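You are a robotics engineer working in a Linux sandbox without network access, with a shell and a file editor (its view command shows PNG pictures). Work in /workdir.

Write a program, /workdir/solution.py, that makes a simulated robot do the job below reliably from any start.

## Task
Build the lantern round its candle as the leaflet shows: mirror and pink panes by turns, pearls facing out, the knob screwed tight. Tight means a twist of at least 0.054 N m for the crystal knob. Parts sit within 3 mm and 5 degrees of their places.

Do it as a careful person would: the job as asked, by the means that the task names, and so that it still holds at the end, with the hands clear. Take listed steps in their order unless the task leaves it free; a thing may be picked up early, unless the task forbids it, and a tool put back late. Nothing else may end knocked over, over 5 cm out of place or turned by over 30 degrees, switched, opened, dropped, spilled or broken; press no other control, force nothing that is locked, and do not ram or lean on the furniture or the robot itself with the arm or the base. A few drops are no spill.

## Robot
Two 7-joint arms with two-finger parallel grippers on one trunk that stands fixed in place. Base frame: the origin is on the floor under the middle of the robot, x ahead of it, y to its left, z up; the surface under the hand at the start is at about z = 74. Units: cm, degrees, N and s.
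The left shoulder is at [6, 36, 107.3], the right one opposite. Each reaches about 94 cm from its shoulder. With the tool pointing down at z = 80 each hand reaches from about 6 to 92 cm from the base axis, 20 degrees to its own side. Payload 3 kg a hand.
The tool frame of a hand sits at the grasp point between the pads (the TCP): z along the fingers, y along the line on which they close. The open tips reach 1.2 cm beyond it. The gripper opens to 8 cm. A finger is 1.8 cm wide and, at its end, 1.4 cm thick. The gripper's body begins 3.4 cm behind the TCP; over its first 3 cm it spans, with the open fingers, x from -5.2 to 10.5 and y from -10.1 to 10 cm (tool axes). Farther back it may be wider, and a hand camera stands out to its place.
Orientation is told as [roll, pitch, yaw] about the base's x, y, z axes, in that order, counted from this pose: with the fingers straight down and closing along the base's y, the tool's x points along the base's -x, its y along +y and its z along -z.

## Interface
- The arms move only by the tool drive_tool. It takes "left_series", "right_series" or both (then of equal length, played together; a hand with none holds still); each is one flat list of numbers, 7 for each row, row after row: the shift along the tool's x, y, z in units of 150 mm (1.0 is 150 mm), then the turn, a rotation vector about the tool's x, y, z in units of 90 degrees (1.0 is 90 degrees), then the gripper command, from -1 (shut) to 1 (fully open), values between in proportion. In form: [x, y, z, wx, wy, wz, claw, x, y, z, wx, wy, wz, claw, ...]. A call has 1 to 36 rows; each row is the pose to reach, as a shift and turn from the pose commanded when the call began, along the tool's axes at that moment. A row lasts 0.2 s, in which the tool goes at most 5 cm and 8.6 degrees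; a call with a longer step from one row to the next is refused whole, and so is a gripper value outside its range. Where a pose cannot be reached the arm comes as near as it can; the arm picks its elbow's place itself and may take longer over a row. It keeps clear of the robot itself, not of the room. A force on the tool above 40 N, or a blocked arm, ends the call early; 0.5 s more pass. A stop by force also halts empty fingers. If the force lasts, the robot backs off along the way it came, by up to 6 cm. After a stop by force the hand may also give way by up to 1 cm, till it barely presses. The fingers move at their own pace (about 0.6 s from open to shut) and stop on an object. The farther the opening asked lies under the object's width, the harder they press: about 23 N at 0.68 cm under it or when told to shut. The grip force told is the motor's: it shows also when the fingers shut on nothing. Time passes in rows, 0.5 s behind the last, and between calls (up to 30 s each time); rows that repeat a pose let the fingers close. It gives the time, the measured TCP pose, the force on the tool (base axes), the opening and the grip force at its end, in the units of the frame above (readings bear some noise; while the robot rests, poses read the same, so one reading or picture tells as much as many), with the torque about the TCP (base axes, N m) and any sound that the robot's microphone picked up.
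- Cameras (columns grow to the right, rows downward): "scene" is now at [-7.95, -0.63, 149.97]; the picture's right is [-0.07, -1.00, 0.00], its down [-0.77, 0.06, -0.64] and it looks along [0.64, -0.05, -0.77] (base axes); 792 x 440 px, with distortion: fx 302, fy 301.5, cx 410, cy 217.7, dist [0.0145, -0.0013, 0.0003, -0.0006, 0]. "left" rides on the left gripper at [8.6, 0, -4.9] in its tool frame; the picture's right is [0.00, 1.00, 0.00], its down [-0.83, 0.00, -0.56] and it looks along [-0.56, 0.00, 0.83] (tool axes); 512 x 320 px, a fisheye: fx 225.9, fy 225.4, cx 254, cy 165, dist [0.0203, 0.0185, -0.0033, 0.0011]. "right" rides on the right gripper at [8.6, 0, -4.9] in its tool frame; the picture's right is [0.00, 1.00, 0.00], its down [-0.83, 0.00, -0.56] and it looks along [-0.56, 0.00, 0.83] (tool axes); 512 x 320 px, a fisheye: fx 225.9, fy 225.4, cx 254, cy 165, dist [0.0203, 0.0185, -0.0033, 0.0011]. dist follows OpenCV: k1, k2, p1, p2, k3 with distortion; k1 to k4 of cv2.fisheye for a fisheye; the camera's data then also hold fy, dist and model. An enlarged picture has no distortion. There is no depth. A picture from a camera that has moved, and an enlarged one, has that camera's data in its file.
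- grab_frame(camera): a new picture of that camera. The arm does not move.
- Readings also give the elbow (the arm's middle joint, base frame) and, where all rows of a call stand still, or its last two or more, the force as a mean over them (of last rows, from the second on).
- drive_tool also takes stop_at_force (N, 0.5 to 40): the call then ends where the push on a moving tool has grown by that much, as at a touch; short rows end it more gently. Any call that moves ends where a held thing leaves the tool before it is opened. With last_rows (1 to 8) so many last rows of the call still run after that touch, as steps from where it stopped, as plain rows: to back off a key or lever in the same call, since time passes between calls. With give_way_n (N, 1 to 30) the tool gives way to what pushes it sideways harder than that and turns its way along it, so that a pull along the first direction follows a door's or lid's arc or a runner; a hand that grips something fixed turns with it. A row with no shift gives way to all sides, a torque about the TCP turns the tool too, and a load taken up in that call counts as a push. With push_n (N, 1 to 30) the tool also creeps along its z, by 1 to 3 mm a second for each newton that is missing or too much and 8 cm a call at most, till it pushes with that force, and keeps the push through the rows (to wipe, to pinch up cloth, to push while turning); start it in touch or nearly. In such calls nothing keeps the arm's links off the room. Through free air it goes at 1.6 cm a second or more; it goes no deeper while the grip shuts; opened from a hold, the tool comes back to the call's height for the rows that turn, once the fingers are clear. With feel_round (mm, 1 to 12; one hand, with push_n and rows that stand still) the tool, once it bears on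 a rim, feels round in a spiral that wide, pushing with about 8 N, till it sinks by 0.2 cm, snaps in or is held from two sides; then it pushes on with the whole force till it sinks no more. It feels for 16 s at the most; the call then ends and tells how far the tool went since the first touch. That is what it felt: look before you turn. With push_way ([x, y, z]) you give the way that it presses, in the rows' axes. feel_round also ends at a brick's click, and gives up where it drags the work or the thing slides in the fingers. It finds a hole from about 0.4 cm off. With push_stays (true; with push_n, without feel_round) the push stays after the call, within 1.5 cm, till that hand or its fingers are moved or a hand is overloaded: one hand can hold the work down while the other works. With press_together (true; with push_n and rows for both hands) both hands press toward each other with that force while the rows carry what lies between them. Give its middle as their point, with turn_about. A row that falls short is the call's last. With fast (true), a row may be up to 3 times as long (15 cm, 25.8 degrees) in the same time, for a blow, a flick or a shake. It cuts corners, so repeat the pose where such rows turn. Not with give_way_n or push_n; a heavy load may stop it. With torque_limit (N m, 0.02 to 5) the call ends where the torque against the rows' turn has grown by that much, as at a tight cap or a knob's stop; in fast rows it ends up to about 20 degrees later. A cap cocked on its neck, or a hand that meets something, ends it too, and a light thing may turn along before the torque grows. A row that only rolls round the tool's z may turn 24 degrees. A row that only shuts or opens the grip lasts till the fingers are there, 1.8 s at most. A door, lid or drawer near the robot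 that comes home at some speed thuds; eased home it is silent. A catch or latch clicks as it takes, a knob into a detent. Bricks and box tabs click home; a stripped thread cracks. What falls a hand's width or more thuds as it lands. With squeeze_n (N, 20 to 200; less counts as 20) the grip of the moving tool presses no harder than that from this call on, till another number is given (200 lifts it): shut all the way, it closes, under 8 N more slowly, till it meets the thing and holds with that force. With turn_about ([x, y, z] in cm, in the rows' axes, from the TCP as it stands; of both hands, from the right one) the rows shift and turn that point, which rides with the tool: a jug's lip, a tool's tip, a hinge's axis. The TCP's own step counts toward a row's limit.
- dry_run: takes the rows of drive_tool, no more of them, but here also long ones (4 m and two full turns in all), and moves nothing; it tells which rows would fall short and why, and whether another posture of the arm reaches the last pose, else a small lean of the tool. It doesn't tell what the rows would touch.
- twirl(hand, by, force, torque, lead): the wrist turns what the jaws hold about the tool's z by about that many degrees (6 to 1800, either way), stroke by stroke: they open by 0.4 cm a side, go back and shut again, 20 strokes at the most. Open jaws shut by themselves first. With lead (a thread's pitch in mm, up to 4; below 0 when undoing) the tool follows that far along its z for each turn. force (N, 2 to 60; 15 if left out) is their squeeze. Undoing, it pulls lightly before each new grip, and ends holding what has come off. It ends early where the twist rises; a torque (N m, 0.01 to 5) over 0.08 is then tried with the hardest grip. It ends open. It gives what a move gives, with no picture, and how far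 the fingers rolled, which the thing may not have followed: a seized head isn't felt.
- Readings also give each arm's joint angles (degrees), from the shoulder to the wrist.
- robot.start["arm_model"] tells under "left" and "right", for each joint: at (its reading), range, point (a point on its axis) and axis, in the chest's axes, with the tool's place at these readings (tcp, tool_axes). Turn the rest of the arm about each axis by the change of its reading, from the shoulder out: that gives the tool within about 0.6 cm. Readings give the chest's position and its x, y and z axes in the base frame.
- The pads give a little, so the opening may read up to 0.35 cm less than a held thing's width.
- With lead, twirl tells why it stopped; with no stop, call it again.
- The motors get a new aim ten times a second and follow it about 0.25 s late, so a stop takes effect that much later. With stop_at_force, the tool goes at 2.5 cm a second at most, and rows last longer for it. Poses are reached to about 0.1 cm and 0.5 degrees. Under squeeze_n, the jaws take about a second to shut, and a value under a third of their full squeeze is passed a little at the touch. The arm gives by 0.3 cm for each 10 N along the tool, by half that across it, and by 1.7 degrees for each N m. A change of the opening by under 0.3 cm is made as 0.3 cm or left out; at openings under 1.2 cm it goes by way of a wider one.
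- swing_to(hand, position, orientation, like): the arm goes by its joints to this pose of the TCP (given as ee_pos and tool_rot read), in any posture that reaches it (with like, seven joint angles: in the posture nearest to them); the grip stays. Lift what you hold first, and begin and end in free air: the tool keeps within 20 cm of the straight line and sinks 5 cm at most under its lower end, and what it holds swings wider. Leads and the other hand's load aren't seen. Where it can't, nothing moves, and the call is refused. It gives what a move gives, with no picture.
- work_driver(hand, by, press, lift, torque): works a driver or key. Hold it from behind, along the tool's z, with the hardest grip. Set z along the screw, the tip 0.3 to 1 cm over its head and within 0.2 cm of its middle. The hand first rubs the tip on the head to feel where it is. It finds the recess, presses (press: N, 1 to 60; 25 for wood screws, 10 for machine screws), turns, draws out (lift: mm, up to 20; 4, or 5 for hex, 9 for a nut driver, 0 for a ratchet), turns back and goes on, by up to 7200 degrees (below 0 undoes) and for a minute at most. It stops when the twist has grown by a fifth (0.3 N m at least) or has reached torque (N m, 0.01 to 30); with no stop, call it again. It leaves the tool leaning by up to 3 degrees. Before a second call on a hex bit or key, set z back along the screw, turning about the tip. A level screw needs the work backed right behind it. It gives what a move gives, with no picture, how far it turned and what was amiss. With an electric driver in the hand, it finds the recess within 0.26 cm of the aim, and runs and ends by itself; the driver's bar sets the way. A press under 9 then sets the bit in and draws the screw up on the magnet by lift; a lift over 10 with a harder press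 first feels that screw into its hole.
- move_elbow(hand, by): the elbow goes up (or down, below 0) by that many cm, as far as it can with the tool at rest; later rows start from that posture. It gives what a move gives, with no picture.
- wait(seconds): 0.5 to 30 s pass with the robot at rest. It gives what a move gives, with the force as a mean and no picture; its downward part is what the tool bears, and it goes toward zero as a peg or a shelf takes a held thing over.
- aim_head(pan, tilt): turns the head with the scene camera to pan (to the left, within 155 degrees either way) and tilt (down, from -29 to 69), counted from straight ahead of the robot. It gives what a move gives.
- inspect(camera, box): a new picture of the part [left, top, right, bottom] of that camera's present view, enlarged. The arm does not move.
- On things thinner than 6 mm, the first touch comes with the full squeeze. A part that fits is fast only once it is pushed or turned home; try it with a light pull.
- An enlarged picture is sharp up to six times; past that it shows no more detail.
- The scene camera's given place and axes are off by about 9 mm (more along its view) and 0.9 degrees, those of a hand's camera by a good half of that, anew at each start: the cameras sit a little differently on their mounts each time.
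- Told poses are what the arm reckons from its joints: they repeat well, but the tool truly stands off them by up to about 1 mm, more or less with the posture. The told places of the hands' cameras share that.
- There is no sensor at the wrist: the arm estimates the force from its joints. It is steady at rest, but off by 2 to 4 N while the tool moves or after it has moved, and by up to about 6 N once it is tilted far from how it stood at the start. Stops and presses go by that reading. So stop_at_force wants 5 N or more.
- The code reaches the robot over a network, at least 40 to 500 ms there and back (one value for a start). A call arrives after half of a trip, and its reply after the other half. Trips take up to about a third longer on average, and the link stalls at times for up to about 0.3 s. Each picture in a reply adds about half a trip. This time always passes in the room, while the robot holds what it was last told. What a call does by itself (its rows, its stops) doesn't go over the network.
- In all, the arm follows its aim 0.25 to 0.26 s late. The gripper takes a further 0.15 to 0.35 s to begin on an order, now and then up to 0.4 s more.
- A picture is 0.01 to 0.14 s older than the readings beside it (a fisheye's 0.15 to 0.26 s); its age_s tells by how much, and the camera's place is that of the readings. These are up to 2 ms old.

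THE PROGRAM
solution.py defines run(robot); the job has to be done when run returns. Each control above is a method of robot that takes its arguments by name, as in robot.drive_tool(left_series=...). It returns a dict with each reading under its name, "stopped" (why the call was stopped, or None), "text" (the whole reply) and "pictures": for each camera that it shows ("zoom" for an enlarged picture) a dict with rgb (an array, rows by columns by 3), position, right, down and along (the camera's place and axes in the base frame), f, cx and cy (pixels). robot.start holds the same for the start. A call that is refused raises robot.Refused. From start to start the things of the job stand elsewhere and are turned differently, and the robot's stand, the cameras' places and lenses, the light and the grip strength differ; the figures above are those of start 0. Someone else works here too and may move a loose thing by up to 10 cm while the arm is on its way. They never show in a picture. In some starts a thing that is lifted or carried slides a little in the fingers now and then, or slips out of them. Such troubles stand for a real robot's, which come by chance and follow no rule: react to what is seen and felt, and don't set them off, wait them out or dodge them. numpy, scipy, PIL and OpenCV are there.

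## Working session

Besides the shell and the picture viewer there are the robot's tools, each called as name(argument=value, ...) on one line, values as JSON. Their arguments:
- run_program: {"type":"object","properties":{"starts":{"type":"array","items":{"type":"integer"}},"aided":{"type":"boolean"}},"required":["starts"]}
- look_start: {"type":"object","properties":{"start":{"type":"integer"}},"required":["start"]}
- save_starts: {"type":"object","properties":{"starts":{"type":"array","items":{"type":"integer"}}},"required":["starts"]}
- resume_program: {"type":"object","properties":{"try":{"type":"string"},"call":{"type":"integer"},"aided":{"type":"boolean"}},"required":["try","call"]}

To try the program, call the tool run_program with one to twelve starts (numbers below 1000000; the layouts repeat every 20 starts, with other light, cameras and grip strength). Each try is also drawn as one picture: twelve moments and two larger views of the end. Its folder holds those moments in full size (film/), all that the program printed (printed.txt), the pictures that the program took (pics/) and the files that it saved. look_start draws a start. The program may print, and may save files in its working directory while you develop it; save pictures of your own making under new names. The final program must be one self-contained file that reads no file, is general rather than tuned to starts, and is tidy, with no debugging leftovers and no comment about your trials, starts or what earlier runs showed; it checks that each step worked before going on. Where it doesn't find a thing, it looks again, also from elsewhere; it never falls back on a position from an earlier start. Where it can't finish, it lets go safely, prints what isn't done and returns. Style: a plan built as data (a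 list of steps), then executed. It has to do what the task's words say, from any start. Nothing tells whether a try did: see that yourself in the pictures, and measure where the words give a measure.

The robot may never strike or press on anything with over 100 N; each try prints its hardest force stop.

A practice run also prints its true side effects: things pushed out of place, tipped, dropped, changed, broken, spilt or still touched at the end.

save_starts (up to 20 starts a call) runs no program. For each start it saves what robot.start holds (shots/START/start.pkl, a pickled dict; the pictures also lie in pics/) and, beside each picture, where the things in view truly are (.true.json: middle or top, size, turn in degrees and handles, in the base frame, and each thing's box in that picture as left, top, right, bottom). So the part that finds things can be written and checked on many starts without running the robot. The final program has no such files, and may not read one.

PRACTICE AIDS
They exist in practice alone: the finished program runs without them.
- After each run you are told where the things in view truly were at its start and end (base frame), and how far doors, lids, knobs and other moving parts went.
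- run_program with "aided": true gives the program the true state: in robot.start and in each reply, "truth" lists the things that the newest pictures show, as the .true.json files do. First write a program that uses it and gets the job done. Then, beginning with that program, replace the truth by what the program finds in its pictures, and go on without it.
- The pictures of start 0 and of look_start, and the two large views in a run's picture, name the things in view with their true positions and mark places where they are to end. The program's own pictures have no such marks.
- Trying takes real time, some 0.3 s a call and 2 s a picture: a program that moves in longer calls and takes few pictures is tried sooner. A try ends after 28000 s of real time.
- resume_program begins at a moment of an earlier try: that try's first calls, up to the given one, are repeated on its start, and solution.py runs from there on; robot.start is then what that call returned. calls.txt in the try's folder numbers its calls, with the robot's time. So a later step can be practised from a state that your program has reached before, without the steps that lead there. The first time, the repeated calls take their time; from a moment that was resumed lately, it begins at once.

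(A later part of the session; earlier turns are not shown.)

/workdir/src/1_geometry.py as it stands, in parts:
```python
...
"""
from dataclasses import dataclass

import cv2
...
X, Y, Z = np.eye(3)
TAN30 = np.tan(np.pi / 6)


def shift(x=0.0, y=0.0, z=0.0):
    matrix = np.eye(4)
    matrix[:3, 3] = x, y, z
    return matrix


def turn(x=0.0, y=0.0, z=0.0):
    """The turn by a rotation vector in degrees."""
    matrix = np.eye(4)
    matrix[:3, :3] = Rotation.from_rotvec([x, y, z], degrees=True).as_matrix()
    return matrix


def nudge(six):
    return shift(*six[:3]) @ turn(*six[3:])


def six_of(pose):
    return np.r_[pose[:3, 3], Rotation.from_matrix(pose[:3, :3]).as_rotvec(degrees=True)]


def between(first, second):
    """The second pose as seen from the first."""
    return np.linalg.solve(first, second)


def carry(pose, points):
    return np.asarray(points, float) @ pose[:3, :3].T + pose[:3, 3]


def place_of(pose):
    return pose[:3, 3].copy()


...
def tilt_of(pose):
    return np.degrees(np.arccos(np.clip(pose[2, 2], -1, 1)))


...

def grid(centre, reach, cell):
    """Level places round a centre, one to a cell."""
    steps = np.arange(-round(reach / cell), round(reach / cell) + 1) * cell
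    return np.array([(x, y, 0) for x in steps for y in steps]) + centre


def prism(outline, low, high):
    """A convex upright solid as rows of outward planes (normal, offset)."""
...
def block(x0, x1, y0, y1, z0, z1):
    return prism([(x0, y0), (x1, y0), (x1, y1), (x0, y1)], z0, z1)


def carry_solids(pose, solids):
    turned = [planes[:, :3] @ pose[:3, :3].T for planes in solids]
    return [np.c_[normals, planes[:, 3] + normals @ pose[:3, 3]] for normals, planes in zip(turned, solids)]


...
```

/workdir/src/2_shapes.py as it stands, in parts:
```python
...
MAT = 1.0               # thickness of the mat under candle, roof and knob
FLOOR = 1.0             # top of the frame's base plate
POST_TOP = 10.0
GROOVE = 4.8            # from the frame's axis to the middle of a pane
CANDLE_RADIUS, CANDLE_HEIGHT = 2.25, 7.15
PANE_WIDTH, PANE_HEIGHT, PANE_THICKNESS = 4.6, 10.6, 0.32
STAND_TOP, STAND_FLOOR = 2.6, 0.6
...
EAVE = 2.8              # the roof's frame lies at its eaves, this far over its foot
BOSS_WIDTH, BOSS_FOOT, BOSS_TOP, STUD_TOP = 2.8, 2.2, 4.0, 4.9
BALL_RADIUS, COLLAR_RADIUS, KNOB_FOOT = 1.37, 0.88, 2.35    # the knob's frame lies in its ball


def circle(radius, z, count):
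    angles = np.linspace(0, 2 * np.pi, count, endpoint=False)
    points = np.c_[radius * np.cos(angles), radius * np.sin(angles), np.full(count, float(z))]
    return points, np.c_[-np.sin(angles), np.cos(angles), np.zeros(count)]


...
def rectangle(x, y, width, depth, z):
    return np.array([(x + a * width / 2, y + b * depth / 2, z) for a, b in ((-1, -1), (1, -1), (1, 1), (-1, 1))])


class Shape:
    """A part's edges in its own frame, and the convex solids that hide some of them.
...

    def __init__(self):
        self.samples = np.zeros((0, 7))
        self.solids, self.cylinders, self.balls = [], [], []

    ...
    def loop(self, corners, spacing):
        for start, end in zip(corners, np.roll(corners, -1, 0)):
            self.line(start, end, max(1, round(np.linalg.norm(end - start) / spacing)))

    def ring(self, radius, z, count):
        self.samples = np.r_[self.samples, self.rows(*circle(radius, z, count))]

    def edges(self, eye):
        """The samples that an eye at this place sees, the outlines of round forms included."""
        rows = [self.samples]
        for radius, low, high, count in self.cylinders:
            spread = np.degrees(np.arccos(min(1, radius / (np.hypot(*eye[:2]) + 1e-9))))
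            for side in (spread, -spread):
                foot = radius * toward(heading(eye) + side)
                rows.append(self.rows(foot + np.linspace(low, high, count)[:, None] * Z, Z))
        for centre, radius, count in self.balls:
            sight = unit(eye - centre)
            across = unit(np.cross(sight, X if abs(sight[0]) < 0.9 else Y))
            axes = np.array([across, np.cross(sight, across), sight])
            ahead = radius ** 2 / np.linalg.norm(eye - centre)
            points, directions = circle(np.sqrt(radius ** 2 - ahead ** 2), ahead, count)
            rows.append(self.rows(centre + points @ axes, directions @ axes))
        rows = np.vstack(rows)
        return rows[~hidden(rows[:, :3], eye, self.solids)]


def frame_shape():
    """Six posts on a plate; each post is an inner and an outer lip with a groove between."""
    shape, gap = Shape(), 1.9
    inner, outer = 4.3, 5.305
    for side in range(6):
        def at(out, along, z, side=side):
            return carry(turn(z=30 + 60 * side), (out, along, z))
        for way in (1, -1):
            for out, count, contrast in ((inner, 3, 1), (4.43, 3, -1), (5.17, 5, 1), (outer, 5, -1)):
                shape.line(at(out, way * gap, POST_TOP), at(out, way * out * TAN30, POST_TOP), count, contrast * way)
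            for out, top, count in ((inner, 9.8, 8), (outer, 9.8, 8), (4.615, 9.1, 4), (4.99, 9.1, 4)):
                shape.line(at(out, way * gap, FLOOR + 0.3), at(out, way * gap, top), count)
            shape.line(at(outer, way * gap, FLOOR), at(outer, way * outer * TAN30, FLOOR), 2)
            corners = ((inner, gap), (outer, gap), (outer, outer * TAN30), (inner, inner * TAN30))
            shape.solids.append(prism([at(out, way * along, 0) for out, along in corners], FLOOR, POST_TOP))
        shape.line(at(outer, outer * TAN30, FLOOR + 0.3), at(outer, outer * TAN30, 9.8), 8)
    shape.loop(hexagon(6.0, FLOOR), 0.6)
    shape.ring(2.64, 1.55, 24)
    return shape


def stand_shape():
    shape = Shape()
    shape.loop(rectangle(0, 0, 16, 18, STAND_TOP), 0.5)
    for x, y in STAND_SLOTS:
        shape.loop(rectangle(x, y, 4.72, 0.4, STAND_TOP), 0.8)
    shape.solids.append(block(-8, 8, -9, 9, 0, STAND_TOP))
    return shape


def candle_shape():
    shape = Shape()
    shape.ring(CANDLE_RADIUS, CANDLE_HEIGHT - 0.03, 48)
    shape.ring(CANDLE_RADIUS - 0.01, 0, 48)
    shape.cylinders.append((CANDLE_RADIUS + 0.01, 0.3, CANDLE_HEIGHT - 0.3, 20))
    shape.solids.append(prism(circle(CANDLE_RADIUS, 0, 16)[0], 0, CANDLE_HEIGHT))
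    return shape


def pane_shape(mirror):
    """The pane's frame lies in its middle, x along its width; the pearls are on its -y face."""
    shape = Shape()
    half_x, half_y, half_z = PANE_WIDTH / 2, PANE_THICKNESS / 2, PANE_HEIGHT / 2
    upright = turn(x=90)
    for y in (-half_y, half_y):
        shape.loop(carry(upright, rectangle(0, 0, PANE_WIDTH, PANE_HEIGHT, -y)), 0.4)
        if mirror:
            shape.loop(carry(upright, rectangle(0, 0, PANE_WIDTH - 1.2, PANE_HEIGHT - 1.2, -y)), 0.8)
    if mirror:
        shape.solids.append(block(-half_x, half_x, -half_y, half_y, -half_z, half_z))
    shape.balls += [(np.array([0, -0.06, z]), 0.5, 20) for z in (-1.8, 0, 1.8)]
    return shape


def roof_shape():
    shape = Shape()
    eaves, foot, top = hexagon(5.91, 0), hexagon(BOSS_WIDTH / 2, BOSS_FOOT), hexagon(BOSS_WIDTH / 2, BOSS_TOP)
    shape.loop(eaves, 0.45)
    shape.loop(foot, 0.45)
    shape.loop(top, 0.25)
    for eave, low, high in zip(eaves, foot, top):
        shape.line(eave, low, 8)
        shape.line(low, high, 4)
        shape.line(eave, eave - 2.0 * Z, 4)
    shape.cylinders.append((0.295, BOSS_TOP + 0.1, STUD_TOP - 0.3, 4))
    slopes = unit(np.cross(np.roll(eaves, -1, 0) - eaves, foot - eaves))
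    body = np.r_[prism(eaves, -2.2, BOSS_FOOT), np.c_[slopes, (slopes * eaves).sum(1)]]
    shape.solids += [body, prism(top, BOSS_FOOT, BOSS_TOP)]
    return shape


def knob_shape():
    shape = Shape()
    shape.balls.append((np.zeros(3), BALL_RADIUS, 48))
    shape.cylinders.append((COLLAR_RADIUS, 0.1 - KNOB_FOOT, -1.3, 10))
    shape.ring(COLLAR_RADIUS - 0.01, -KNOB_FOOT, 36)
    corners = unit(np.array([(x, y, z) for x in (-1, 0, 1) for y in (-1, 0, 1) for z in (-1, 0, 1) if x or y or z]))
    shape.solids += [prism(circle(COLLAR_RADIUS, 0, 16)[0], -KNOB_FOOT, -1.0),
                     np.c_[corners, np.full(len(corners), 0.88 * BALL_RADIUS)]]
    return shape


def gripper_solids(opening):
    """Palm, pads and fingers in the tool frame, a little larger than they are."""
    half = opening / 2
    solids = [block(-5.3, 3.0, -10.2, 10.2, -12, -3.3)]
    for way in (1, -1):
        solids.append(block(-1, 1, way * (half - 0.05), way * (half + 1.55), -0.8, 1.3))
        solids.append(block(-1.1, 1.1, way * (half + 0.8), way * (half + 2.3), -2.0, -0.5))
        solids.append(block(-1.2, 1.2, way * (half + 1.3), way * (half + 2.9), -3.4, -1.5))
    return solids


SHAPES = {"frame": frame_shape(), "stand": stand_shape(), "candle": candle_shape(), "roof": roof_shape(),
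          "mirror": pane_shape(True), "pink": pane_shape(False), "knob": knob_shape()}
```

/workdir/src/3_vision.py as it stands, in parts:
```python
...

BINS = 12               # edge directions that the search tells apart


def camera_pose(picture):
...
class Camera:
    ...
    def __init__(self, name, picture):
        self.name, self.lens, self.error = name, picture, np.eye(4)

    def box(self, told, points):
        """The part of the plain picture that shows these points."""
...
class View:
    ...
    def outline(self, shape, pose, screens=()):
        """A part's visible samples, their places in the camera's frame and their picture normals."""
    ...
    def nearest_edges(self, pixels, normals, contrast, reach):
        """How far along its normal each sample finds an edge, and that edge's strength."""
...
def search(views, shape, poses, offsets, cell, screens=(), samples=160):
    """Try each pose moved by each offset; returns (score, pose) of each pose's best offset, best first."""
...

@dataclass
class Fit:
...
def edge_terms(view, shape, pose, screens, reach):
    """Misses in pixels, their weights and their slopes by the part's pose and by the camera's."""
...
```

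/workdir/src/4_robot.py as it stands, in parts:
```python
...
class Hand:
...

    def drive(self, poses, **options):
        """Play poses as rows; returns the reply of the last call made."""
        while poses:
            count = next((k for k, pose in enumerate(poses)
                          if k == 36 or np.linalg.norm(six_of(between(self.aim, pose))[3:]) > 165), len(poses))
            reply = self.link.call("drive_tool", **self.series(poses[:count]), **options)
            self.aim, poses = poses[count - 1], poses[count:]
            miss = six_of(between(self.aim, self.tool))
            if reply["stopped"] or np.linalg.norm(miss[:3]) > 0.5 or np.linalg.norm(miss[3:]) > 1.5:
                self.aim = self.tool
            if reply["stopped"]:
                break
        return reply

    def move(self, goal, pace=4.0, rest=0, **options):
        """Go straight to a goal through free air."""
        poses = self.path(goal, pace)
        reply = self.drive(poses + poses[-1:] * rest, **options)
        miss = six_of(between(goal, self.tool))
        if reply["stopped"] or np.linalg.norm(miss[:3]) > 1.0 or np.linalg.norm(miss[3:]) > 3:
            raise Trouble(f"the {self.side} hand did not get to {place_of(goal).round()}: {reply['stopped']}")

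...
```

```bash
cd /workdir && python3 - <<'E'
import re
g=open('src/1_geometry.py').read()
g=g.replace("from dataclasses import dataclass\n","from dataclasses import dataclass, replace\nfrom itertools import product\n")
g=g.replace('''def grid(centre, reach, cell):
    """Level places round a centre, one to a cell."""
    steps = np.arange(-round(reach / cell), round(reach / cell) + 1) * cell
    return np.array([(x, y, 0) for x in steps for y in steps]) + centre
''','''def grid(reach, cell):
    """Offsets out to a reach along x, y and z, one to a cell."""
    steps = [np.arange(-round(side / cell), round(side / cell) + 1) * cell for side in reach]
    return np.stack(np.meshgrid(*steps), -1).reshape(-1, 3)


def apart(first, second):
    """The distance between two poses and the angle between their z axes."""
    return np.linalg.norm(place_of(first) - place_of(second)), tilt_of(between(first, second))
''')
g=g.replace('''TAN30 = np.tan(np.pi / 6)
''','''TAN30 = np.tan(np.pi / 6)
STAR = np.array([way / np.linalg.norm(way) for way in product((-1, 0, 1), repeat=3) if any(way)])
''')
open('src/1_geometry.py','w').write(g)

s=open('src/2_shapes.py').read()
s=s.replace('''FLOOR = 1.0             # top of the frame's base plate
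''','''PLATE, FLOOR = 1.0, 1.2     # rim of the frame's base plate, and the level that candle and panes stand on
''')
a=s.index('def frame_shape'); b=s.index('def stand_shape')
s=s[:a]+s[a:b].replace('FLOOR','PLATE')+s[b:]
s=s.replace('''    def __init__(self):
        self.samples = np.zeros((0, 7))
''','''    def __init__(self, radius, low, high, rests=(), blur=0.035):
        self.radius, self.low, self.high = radius, low, high
        self.rests = rests          # the ways in which it may stand or lie on the table
        self.blur = blur            # how far its true edges may be from the samples
        self.samples = np.zeros((0, 7))
''')
s=s.replace('''        for centre, radius, count in self.balls:
''','''        for centre, radius, count, cut in self.balls:
''').replace('''            rows.append(self.rows(centre + points @ axes, directions @ axes))
''','''            outline = self.rows(centre + points @ axes, directions @ axes)
            rows.append(outline[outline[:, :3] @ cut[:3] < cut[3]])
''').replace('''    def ring(self, radius, z, count):
        self.samples = np.r_[self.samples, self.rows(*circle(radius, z, count))]
''','''    def ring(self, radius, z, count, pose=np.eye(4)):
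        points, directions = circle(radius, z, count)
        self.samples = np.r_[self.samples, self.rows(carry(pose, points), directions @ pose[:3, :3].T)]
''')
s=s.replace("shape, gap = Shape(), 1.9","shape, gap = Shape(6.9, 0, POST_TOP, [turn(z=yaw) for yaw in range(0, 60, 6)]), 1.9")
s=s.replace('''def stand_shape():
    shape = Shape()''','''def stand_shape():
    shape = Shape(12.0, 0, STAND_TOP, [turn(z=yaw) for yaw in range(0, 180, 4)])''')
s=s.replace('''def candle_shape():
    shape = Shape()''','''def candle_shape():
    shape = Shape(CANDLE_RADIUS, 0, FLAME_TOP, [shift(z=MAT), shift()])''')
s=s.replace("CANDLE_RADIUS, CANDLE_HEIGHT = 2.25, 7.15","CANDLE_RADIUS, CANDLE_HEIGHT, FLAME_TOP = 2.25, 7.15, 8.7")
s=s.replace('''def roof_shape():
    shape = Shape()''','''def roof_shape():
    shape = Shape(6.9, -EAVE, STUD_TOP, [shift(z=EAVE + 0.7) @ turn(z=yaw) for yaw in range(0, 60, 6)])''')
a=s.index('def pane_shape'); b=s.index('def roof_shape')
s=s[:a]+'''def pane_shape(outline=False, border=False, pearls=False, opaque=False):
    """The pane's frame lies in its middle, x along its width; the pearls are on its -y face."""
    half_x, half_y, half_z = PANE_WIDTH / 2, PANE_THICKNESS / 2, PANE_HEIGHT / 2
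    shape, upright = Shape(half_x, -half_z, half_z), turn(x=90)
    for y in (-half_y, half_y):
        if outline:
            shape.loop(carry(upright, rectangle(0, 0, PANE_WIDTH, PANE_HEIGHT, -y)), 0.4)
        if border:
            shape.loop(carry(upright, rectangle(0, 0, PANE_WIDTH - 1.2, PANE_HEIGHT - 1.2, -y)), 0.8)
    for z in (-1.8, 0, 1.8) if pearls else ():
        shape.ring(0.49, half_y, 16, shift(z=z) @ upright)
        shape.balls.append((np.array([0, -0.06, z]), 0.5, 28, np.array([0, 1, 0, -half_y - 0.03])))
        shape.solids.append(np.r_[np.c_[STAR, 0.43 + STAR @ (0, -0.06, z)], [[0, 1, 0, -half_y + 0.03]]])
    if opaque:
        shape.solids.append(block(-half_x, half_x, -half_y, half_y, -half_z, half_z))
    return shape


'''+s[b:]
a=s.index('def knob_shape'); b=s.index('def gripper_solids')
s=s[:a]+'''def knob_shape():
    upright = [shift(z=KNOB_FOOT)]
    lying = [shift(z=1.3) @ turn(z=yaw) @ turn(y=KNOB_LEAN) for yaw in range(0, 360, 15)]
    rests = [shift(z=height) @ rest for height in (MAT, 0) for rest in upright + lying]
    shape = Shape(1.6, -KNOB_FOOT, BALL_RADIUS, rests, blur=0.07)
    shape.balls.append((np.zeros(3), BALL_RADIUS, 48, np.array([0, 0, -1, 1.05])))
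    shape.cylinders.append((COLLAR_RADIUS, 0.1 - KNOB_FOOT, -1.3, 10))
    shape.ring(COLLAR_RADIUS - 0.01, -KNOB_FOOT, 36)
    shape.solids += [prism(circle(COLLAR_RADIUS, 0, 16)[0], -KNOB_FOOT, -1.0),
                     np.c_[STAR, np.full(len(STAR), 0.88 * BALL_RADIUS)]]
    return shape


'''+s[b:]
s=s.replace("# the knob's frame lies in its ball\n","# the knob's frame lies in its ball\nKNOB_LEAN = 80.0        # of a knob that lies on its side\n")
a=s.index('SHAPES = ')
s=s[:a]+'''SHAPES = {
    "frame": frame_shape(), "stand": stand_shape(), "candle": candle_shape(), "roof": roof_shape(),
    "knob": knob_shape(),
    "mirror pane": pane_shape(outline=True, border=True, pearls=True, opaque=True),
    "pink pane": pane_shape(outline=True, pearls=True),
    "border": pane_shape(border=True, opaque=True),
    "pearls": pane_shape(pearls=True),
}


@dataclass(eq=False)
class Part:
    """A part, its pose and how well the pictures bear that pose out."""
    kind: str
    pose: np.ndarray
    doubt: tuple = (0,) * 6     # of the pose, along and about the part's own axes
    share: float = 0.0          # of its visible edge samples, those that lie on an edge in the pictures
    count: int = 0              # visible edge samples

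    @property
    def shape(self):
        return SHAPES[self.kind]

    @property
    def place(self):
        return place_of(self.pose)

    def solids(self):
        return carry_solids(self.pose, self.shape.solids)

    def hull(self, margin=0.0):
        """Points on a drum round the part."""
        shape = self.shape
        rims = [circle(shape.radius + margin, z, 8)[0] for z in (shape.low - margin, shape.high + margin)]
        return carry(self.pose, np.vstack(rims))


def solids_of(parts):
    return [solid for part in parts for solid in part.solids()]


'''
open('src/2_shapes.py','w').write(s)

v=open('src/3_vision.py').read()
v=v.replace('''        self.name, self.lens, self.error = name, picture, np.eye(4)
''','''        self.name, self.lens, self.error = name, picture, np.eye(4)
        self.doubt = 1.5        # of the places that it sees, till its error has been measured
''')
a=v.index('@dataclass')
v=v[:a]+'''def edge_terms(view, part, screens, reach):
    """Rows of miss, weight, tolerance and hit limit (pixels), then slopes by the part's and the camera's pose."""
    rows, points, normals = view.outline(part.shape, part.pose, screens)
    pixels = view.pixels(points)
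    inside = ((pixels > 4) & (pixels < view.size - 5)).all(1)
    rows, points, normals, pixels = rows[inside], points[inside], normals[inside], pixels[inside]
    if not len(rows):
        return np.zeros((0, 16))
    scale = view.scale(part.place)
    reach = max(2, round(max(reach, 1.5 * part.shape.blur) * scale))
    offset, strength = view.nearest_edges(pixels, normals, rows[:, 6], reach)
    pull = np.c_[normals, -(normals * points[:, :2]).sum(1) / points[:, 2]] * view.focal / points[:, 2:]
    push = pull @ between(view.pose, part.pose)[:3, :3]
    limits = np.tile([reach / 4, max(1.0, part.shape.blur * scale)], (len(rows), 1))
    return np.c_[-offset, np.minimum(strength / 6, 1) * (strength > 1.2), limits,
                 push, np.radians(np.cross(rows[:, :3], push)), -pull, np.radians(np.cross(pull, points))]


def fit(views, parts, screens=(), reach=0.2, camera=None, camera_doubt=(0,) * 6):
    """Pull the parts' poses (and one camera's error) onto the pictures' edges, each within its doubt."""
    parts = [replace(part) for part in parts]
    doubt = np.concatenate([*(part.doubt for part in parts), camera_doubt]).astype(float)
    free, total = doubt > 0, np.zeros(len(doubt))
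    stiffness = (3 / doubt[free]) ** 2
    for width in np.r_[np.geomspace(reach, 0.06, 5), 0.05, 0.05] if free.any() else [0.06]:
        blocks = []
        for (index, part), view in product(enumerate(parts), views):
            terms = edge_terms(view, part, [*screens, *solids_of(p for p in parts if p is not part)], width)
            slopes = np.zeros((len(terms), len(doubt)))
            slopes[:, 6 * index:6 * index + 6] = terms[:, 4:10]
            slopes[:, -6:] = terms[:, 10:] * (view.camera is camera)
            blocks.append(np.c_[np.full(len(terms), index), terms[:, :4], slopes[:, free]])
        rows = np.vstack(blocks)
        (owner, misses, weights, tolerance, limit), slopes = rows[:, :5].T, rows[:, 5:]
        step = np.zeros(len(doubt))
        for _ in range(6):
            left = misses + slopes @ step[free]
            trust = weights / (tolerance ** 2 + left ** 2)
            step[free] = -np.linalg.solve(slopes.T @ (slopes * trust[:, None]) + np.diag(stiffness),
                                          slopes.T @ (trust * misses) + stiffness * total[free])
        total += step
        for index, part in enumerate(parts):
            part.pose = part.pose @ nudge(step[6 * index:6 * index + 6])
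            hits = ((np.abs(left) < limit) & (weights > 0))[owner == index]
            part.share, part.count = hits.sum() / max(12, len(hits)), len(hits)
        if camera:
            camera.error = camera.error @ nudge(step[-6:])
    return parts


def borne_out(view, part, screens=()):
    """The share of a part's edges that one picture shows at its pose."""
    return fit([view], [replace(part, doubt=(0,) * 6)], screens)[0].share


def home_in(views, part, screens=()):
    """Search the part's doubt from coarse to fine, then fit it."""
    shape, doubt = part.shape, np.array(part.doubt, float)
    doubt[:3] += max(view.camera.doubt for view in views)
    size = max(shape.radius, shape.high, -shape.low)
    cell = max(0.1, doubt[:3].max() / 8, np.radians(doubt[3:].max()) * size / 4)
    offsets, turned = np.zeros(3), np.zeros(3)
    reach = doubt[:3]
    while True:
        for _ in range(2):
            steps = np.degrees(cell / size) * np.vstack([np.zeros(3), *(k * np.eye(3) for k in (1, -1, 2, -2))])
            turns = [step for step in turned + steps if (np.abs(step) <= doubt[3:] + 1e-6).all()]
            tried = offsets + grid(reach, cell)
            tried = tried[(np.abs(tried) <= doubt[:3] + cell / 2).all(1)]
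            poses = [part.pose @ turn(*step) for step in turns]
            best = search(views, shape, poses, tried @ part.pose[:3, :3].T, cell, screens)[0][1]
            offsets, turned = np.split(six_of(between(part.pose, best)), 2)
            reach = np.full(3, 3 * cell)
        if cell <= 0.1:
            return fit(views, [replace(part, pose=best, doubt=doubt)], screens, 0.15)[0]
        cell = max(0.1, cell / 2)
        reach = np.full(3, 4 * cell)


def scan(view, kind, level, screens=(), count=3):
    """The likeliest poses of a part that rests somewhere on the table in a picture, at distinct places."""
    shape, eye = SHAPES[kind], place_of(view.pose)
    tile = (eye[2] - level) / 4
    cell = np.clip(shape.radius / 6, 0.25, 0.5)
    found = []
    for x, y in product(np.arange(*WORK_X, tile) + tile / 2, np.arange(*WORK_Y, tile) + tile / 2):
        seen = carry(np.linalg.inv(view.pose), (x, y, level))
        margin = tile / 2 * view.scale((x, y, level))
        if seen[2] > 0 and (np.abs(view.pixels(seen) - view.size / 2) < view.size / 2 + margin).all():
            poses = [shift(x, y, level) @ rest for rest in shape.rests]
            found += search([view], shape, poses, grid((tile / 2, tile / 2, 0), cell), cell, screens, 120)[:2]
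    return distinct(found, count)


def distinct(found, count):
    """The best of some (score, pose) pairs that lie well apart."""
    kept = []
    for score, pose in sorted(found, key=lambda item: -item[0]):
        if all(apart(pose, other)[0] > 3 for _, other in kept):
            kept.append((score, pose))
    return kept[:count]


'''
v=v.replace('''BINS = 12               # edge directions that the search tells apart
''','''BINS = 12               # edge directions that the search tells apart
WORK_X, WORK_Y = (22, 88), (-62, 56)        # the part of the table that the hands can work on
''')
open('src/3_vision.py','w').write(v)
E
sed -n '/^def search/,/^def edge_terms/p' src/3_vision.py | head -5; python3 - <<'E'
r=open('/workdir/src/4_robot.py').read()
print(r[r.index('    def drive'):r.index('    def move')])
E
```

```text
def search(views, shape, poses, offsets, cell, screens=(), samples=160):
    """Try each pose moved by each offset; returns (score, pose) of each pose's best offset, best first."""
    found = []
    for pose in poses:
        scores = np.zeros(len(offsets))
    def drive(self, poses, **options):
        """Play poses as rows; returns the reply of the last call made."""
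        while poses:
            count = next((k for k, pose in enumerate(poses)
                          if k == 36 or np.linalg.norm(six_of(between(self.aim, pose))[3:]) > 165), len(poses))
            reply = self.link.call("drive_tool", **self.series(poses[:count]), **options)
            self.aim, poses = poses[count - 1], poses[count:]
            miss = six_of(between(self.aim, self.tool))
            if reply["stopped"] or np.linalg.norm(miss[:3]) > 0.5 or np.linalg.norm(miss[3:]) > 1.5:
                self.aim = self.tool
            if reply["stopped"]:
                break
        return reply
```

```bash
cd /workdir && cat build.sh && ls -la src dev runs && wc -l src/*.py
```

```text
#!/bin/bash
# ./build.sh            -> final solution.py ;  ./build.sh dev [extra.py] -> with logging hook
cd /workdir
cat src/*.py > dev/lantern.py
if [ "$1" = dev ]; then cat dev/lantern.py $2 dev/hook.py > solution.py; else cp dev/lantern.py solution.py; fi
python3 -m py_compile solution.py && wc -l solution.py
dev:
total 136
drwxr-xr-x 2 agent agent  4096 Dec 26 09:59 .
drwxr-xr-x 9 agent agent  4096 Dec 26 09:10 ..
-rw-r--r-- 1 agent agent  2790 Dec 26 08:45 base.py
-rw-r--r-- 1 agent agent  1103 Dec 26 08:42 e1.py
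-rw-r--r-- 1 agent agent  1911 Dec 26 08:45 e2.py
-rw-r--r-- 1 agent agent  3022 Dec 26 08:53 e3.py
-rw-r--r-- 1 agent agent   916 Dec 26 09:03 e4.py
-rw-r--r-- 1 agent agent   917 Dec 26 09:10 e5.py
-rw-r--r-- 1 agent agent  4276 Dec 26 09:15 e6.py
-rw-r--r-- 1 agent agent   886 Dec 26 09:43 e7.py
-rw-r--r-- 1 agent agent  5358 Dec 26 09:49 e8.py
-rw-r--r-- 1 agent agent  1521 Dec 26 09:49 hook.py
-rw-r--r-- 1 agent agent 26673 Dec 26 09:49 lantern.py
-rw-r--r-- 1 agent agent  2439 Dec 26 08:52 m_frame.py
-rw-r--r-- 1 agent agent  2711 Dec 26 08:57 m_frame2.py
-rw-r--r-- 1 agent agent  1723 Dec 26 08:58 m_frame3.py
-rw-r--r-- 1 agent agent  2225 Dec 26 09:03 m_knob.py
-rw-r--r-- 1 agent agent  3187 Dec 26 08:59 m_rest.py
-rw-r--r-- 1 agent agent   774 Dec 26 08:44 mont.py
-rw-r--r-- 1 agent agent   276 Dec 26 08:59 mount_s1.pkl
-rw-r--r-- 1 agent agent   821 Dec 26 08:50 rect.py
-rw-r--r-- 1 agent agent   995 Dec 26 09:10 tools.py
-rw-r--r-- 1 agent agent  2388 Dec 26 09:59 track.py
-rw-r--r-- 1 agent agent  6667 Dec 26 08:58 vis0.py
-rw-r--r-- 1 agent agent  1295 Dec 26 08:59 x_s1.pkl

runs:
total 116
drwxr-xr-x 29 agent agent 4096 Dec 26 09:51 .
drwxr-xr-x  9 agent agent 4096 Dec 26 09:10 ..
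drwxr-xr-x  3 agent agent 4096 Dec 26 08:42 002_start1
drwxr-xr-x  4 agent agent 4096 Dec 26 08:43 003_start0
drwxr-xr-x  4 agent agent 4096 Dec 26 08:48 004_start0
drwxr-xr-x  4 agent agent 4096 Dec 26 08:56 005_start1
drwxr-xr-x  4 agent agent 4096 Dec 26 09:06 006_start1
drwxr-xr-x  4 agent agent 4096 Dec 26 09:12 007_start11
drwxr-xr-x  4 agent agent 4096 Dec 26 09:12 007_start12
drwxr-xr-x  4 agent agent 4096 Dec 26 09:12 007_start16
drwxr-xr-x  4 agent agent 4096 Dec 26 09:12 007_start4
drwxr-xr-x  4 agent agent 4096 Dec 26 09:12 007_start5
drwxr-xr-x  4 agent agent 4096 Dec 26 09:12 007_start7
drwxr-xr-x  4 agent agent 4096 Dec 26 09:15 008_start9
drwxr-xr-x  4 agent agent 4096 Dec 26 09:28 009_start9
drwxr-xr-x  4 agent agent 4096 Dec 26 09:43 010_start9
drwxr-xr-x  4 agent agent 4096 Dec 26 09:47 011_start9
drwxr-xr-x  4 agent agent 4096 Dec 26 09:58 012_start20
drwxr-xr-x  4 agent agent 4096 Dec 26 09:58 012_start21
drwxr-xr-x  4 agent agent 4096 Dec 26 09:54 012_start22
drwxr-xr-x  4 agent agent 4096 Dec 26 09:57 012_start23
drwxr-xr-x  4 agent agent 4096 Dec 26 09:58 012_start24
drwxr-xr-x  4 agent agent 4096 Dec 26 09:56 012_start25
drwxr-xr-x  4 agent agent 4096 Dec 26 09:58 012_start26
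drwxr-xr-x  4 agent agent 4096 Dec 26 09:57 012_start27
drwxr-xr-x  4 agent agent 4096 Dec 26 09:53 012_start28
drwxr-xr-x  4 agent agent 4096 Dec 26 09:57 012_start30
drwxr-xr-x  4 agent agent 4096 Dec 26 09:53 012_start31
drwxr-xr-x  4 agent agent 4096 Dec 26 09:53 012_start32

src:
total 44
drwxr-xr-x 2 agent agent  4096 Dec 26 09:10 .
drwxr-xr-x 9 agent agent  4096 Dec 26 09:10 ..
-rw-r--r-- 1 agent agent  3670 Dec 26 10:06 1_geometry.py
-rw-r--r-- 1 agent agent 10424 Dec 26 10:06 2_shapes.py
-rw-r--r-- 1 agent agent 12178 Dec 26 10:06 3_vision.py
-rw-r--r-- 1 agent agent  6211 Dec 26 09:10 4_robot.py
  122 src/1_geometry.py
  221 src/2_shapes.py
  228 src/3_vision.py
  141 src/4_robot.py
  712 total
```

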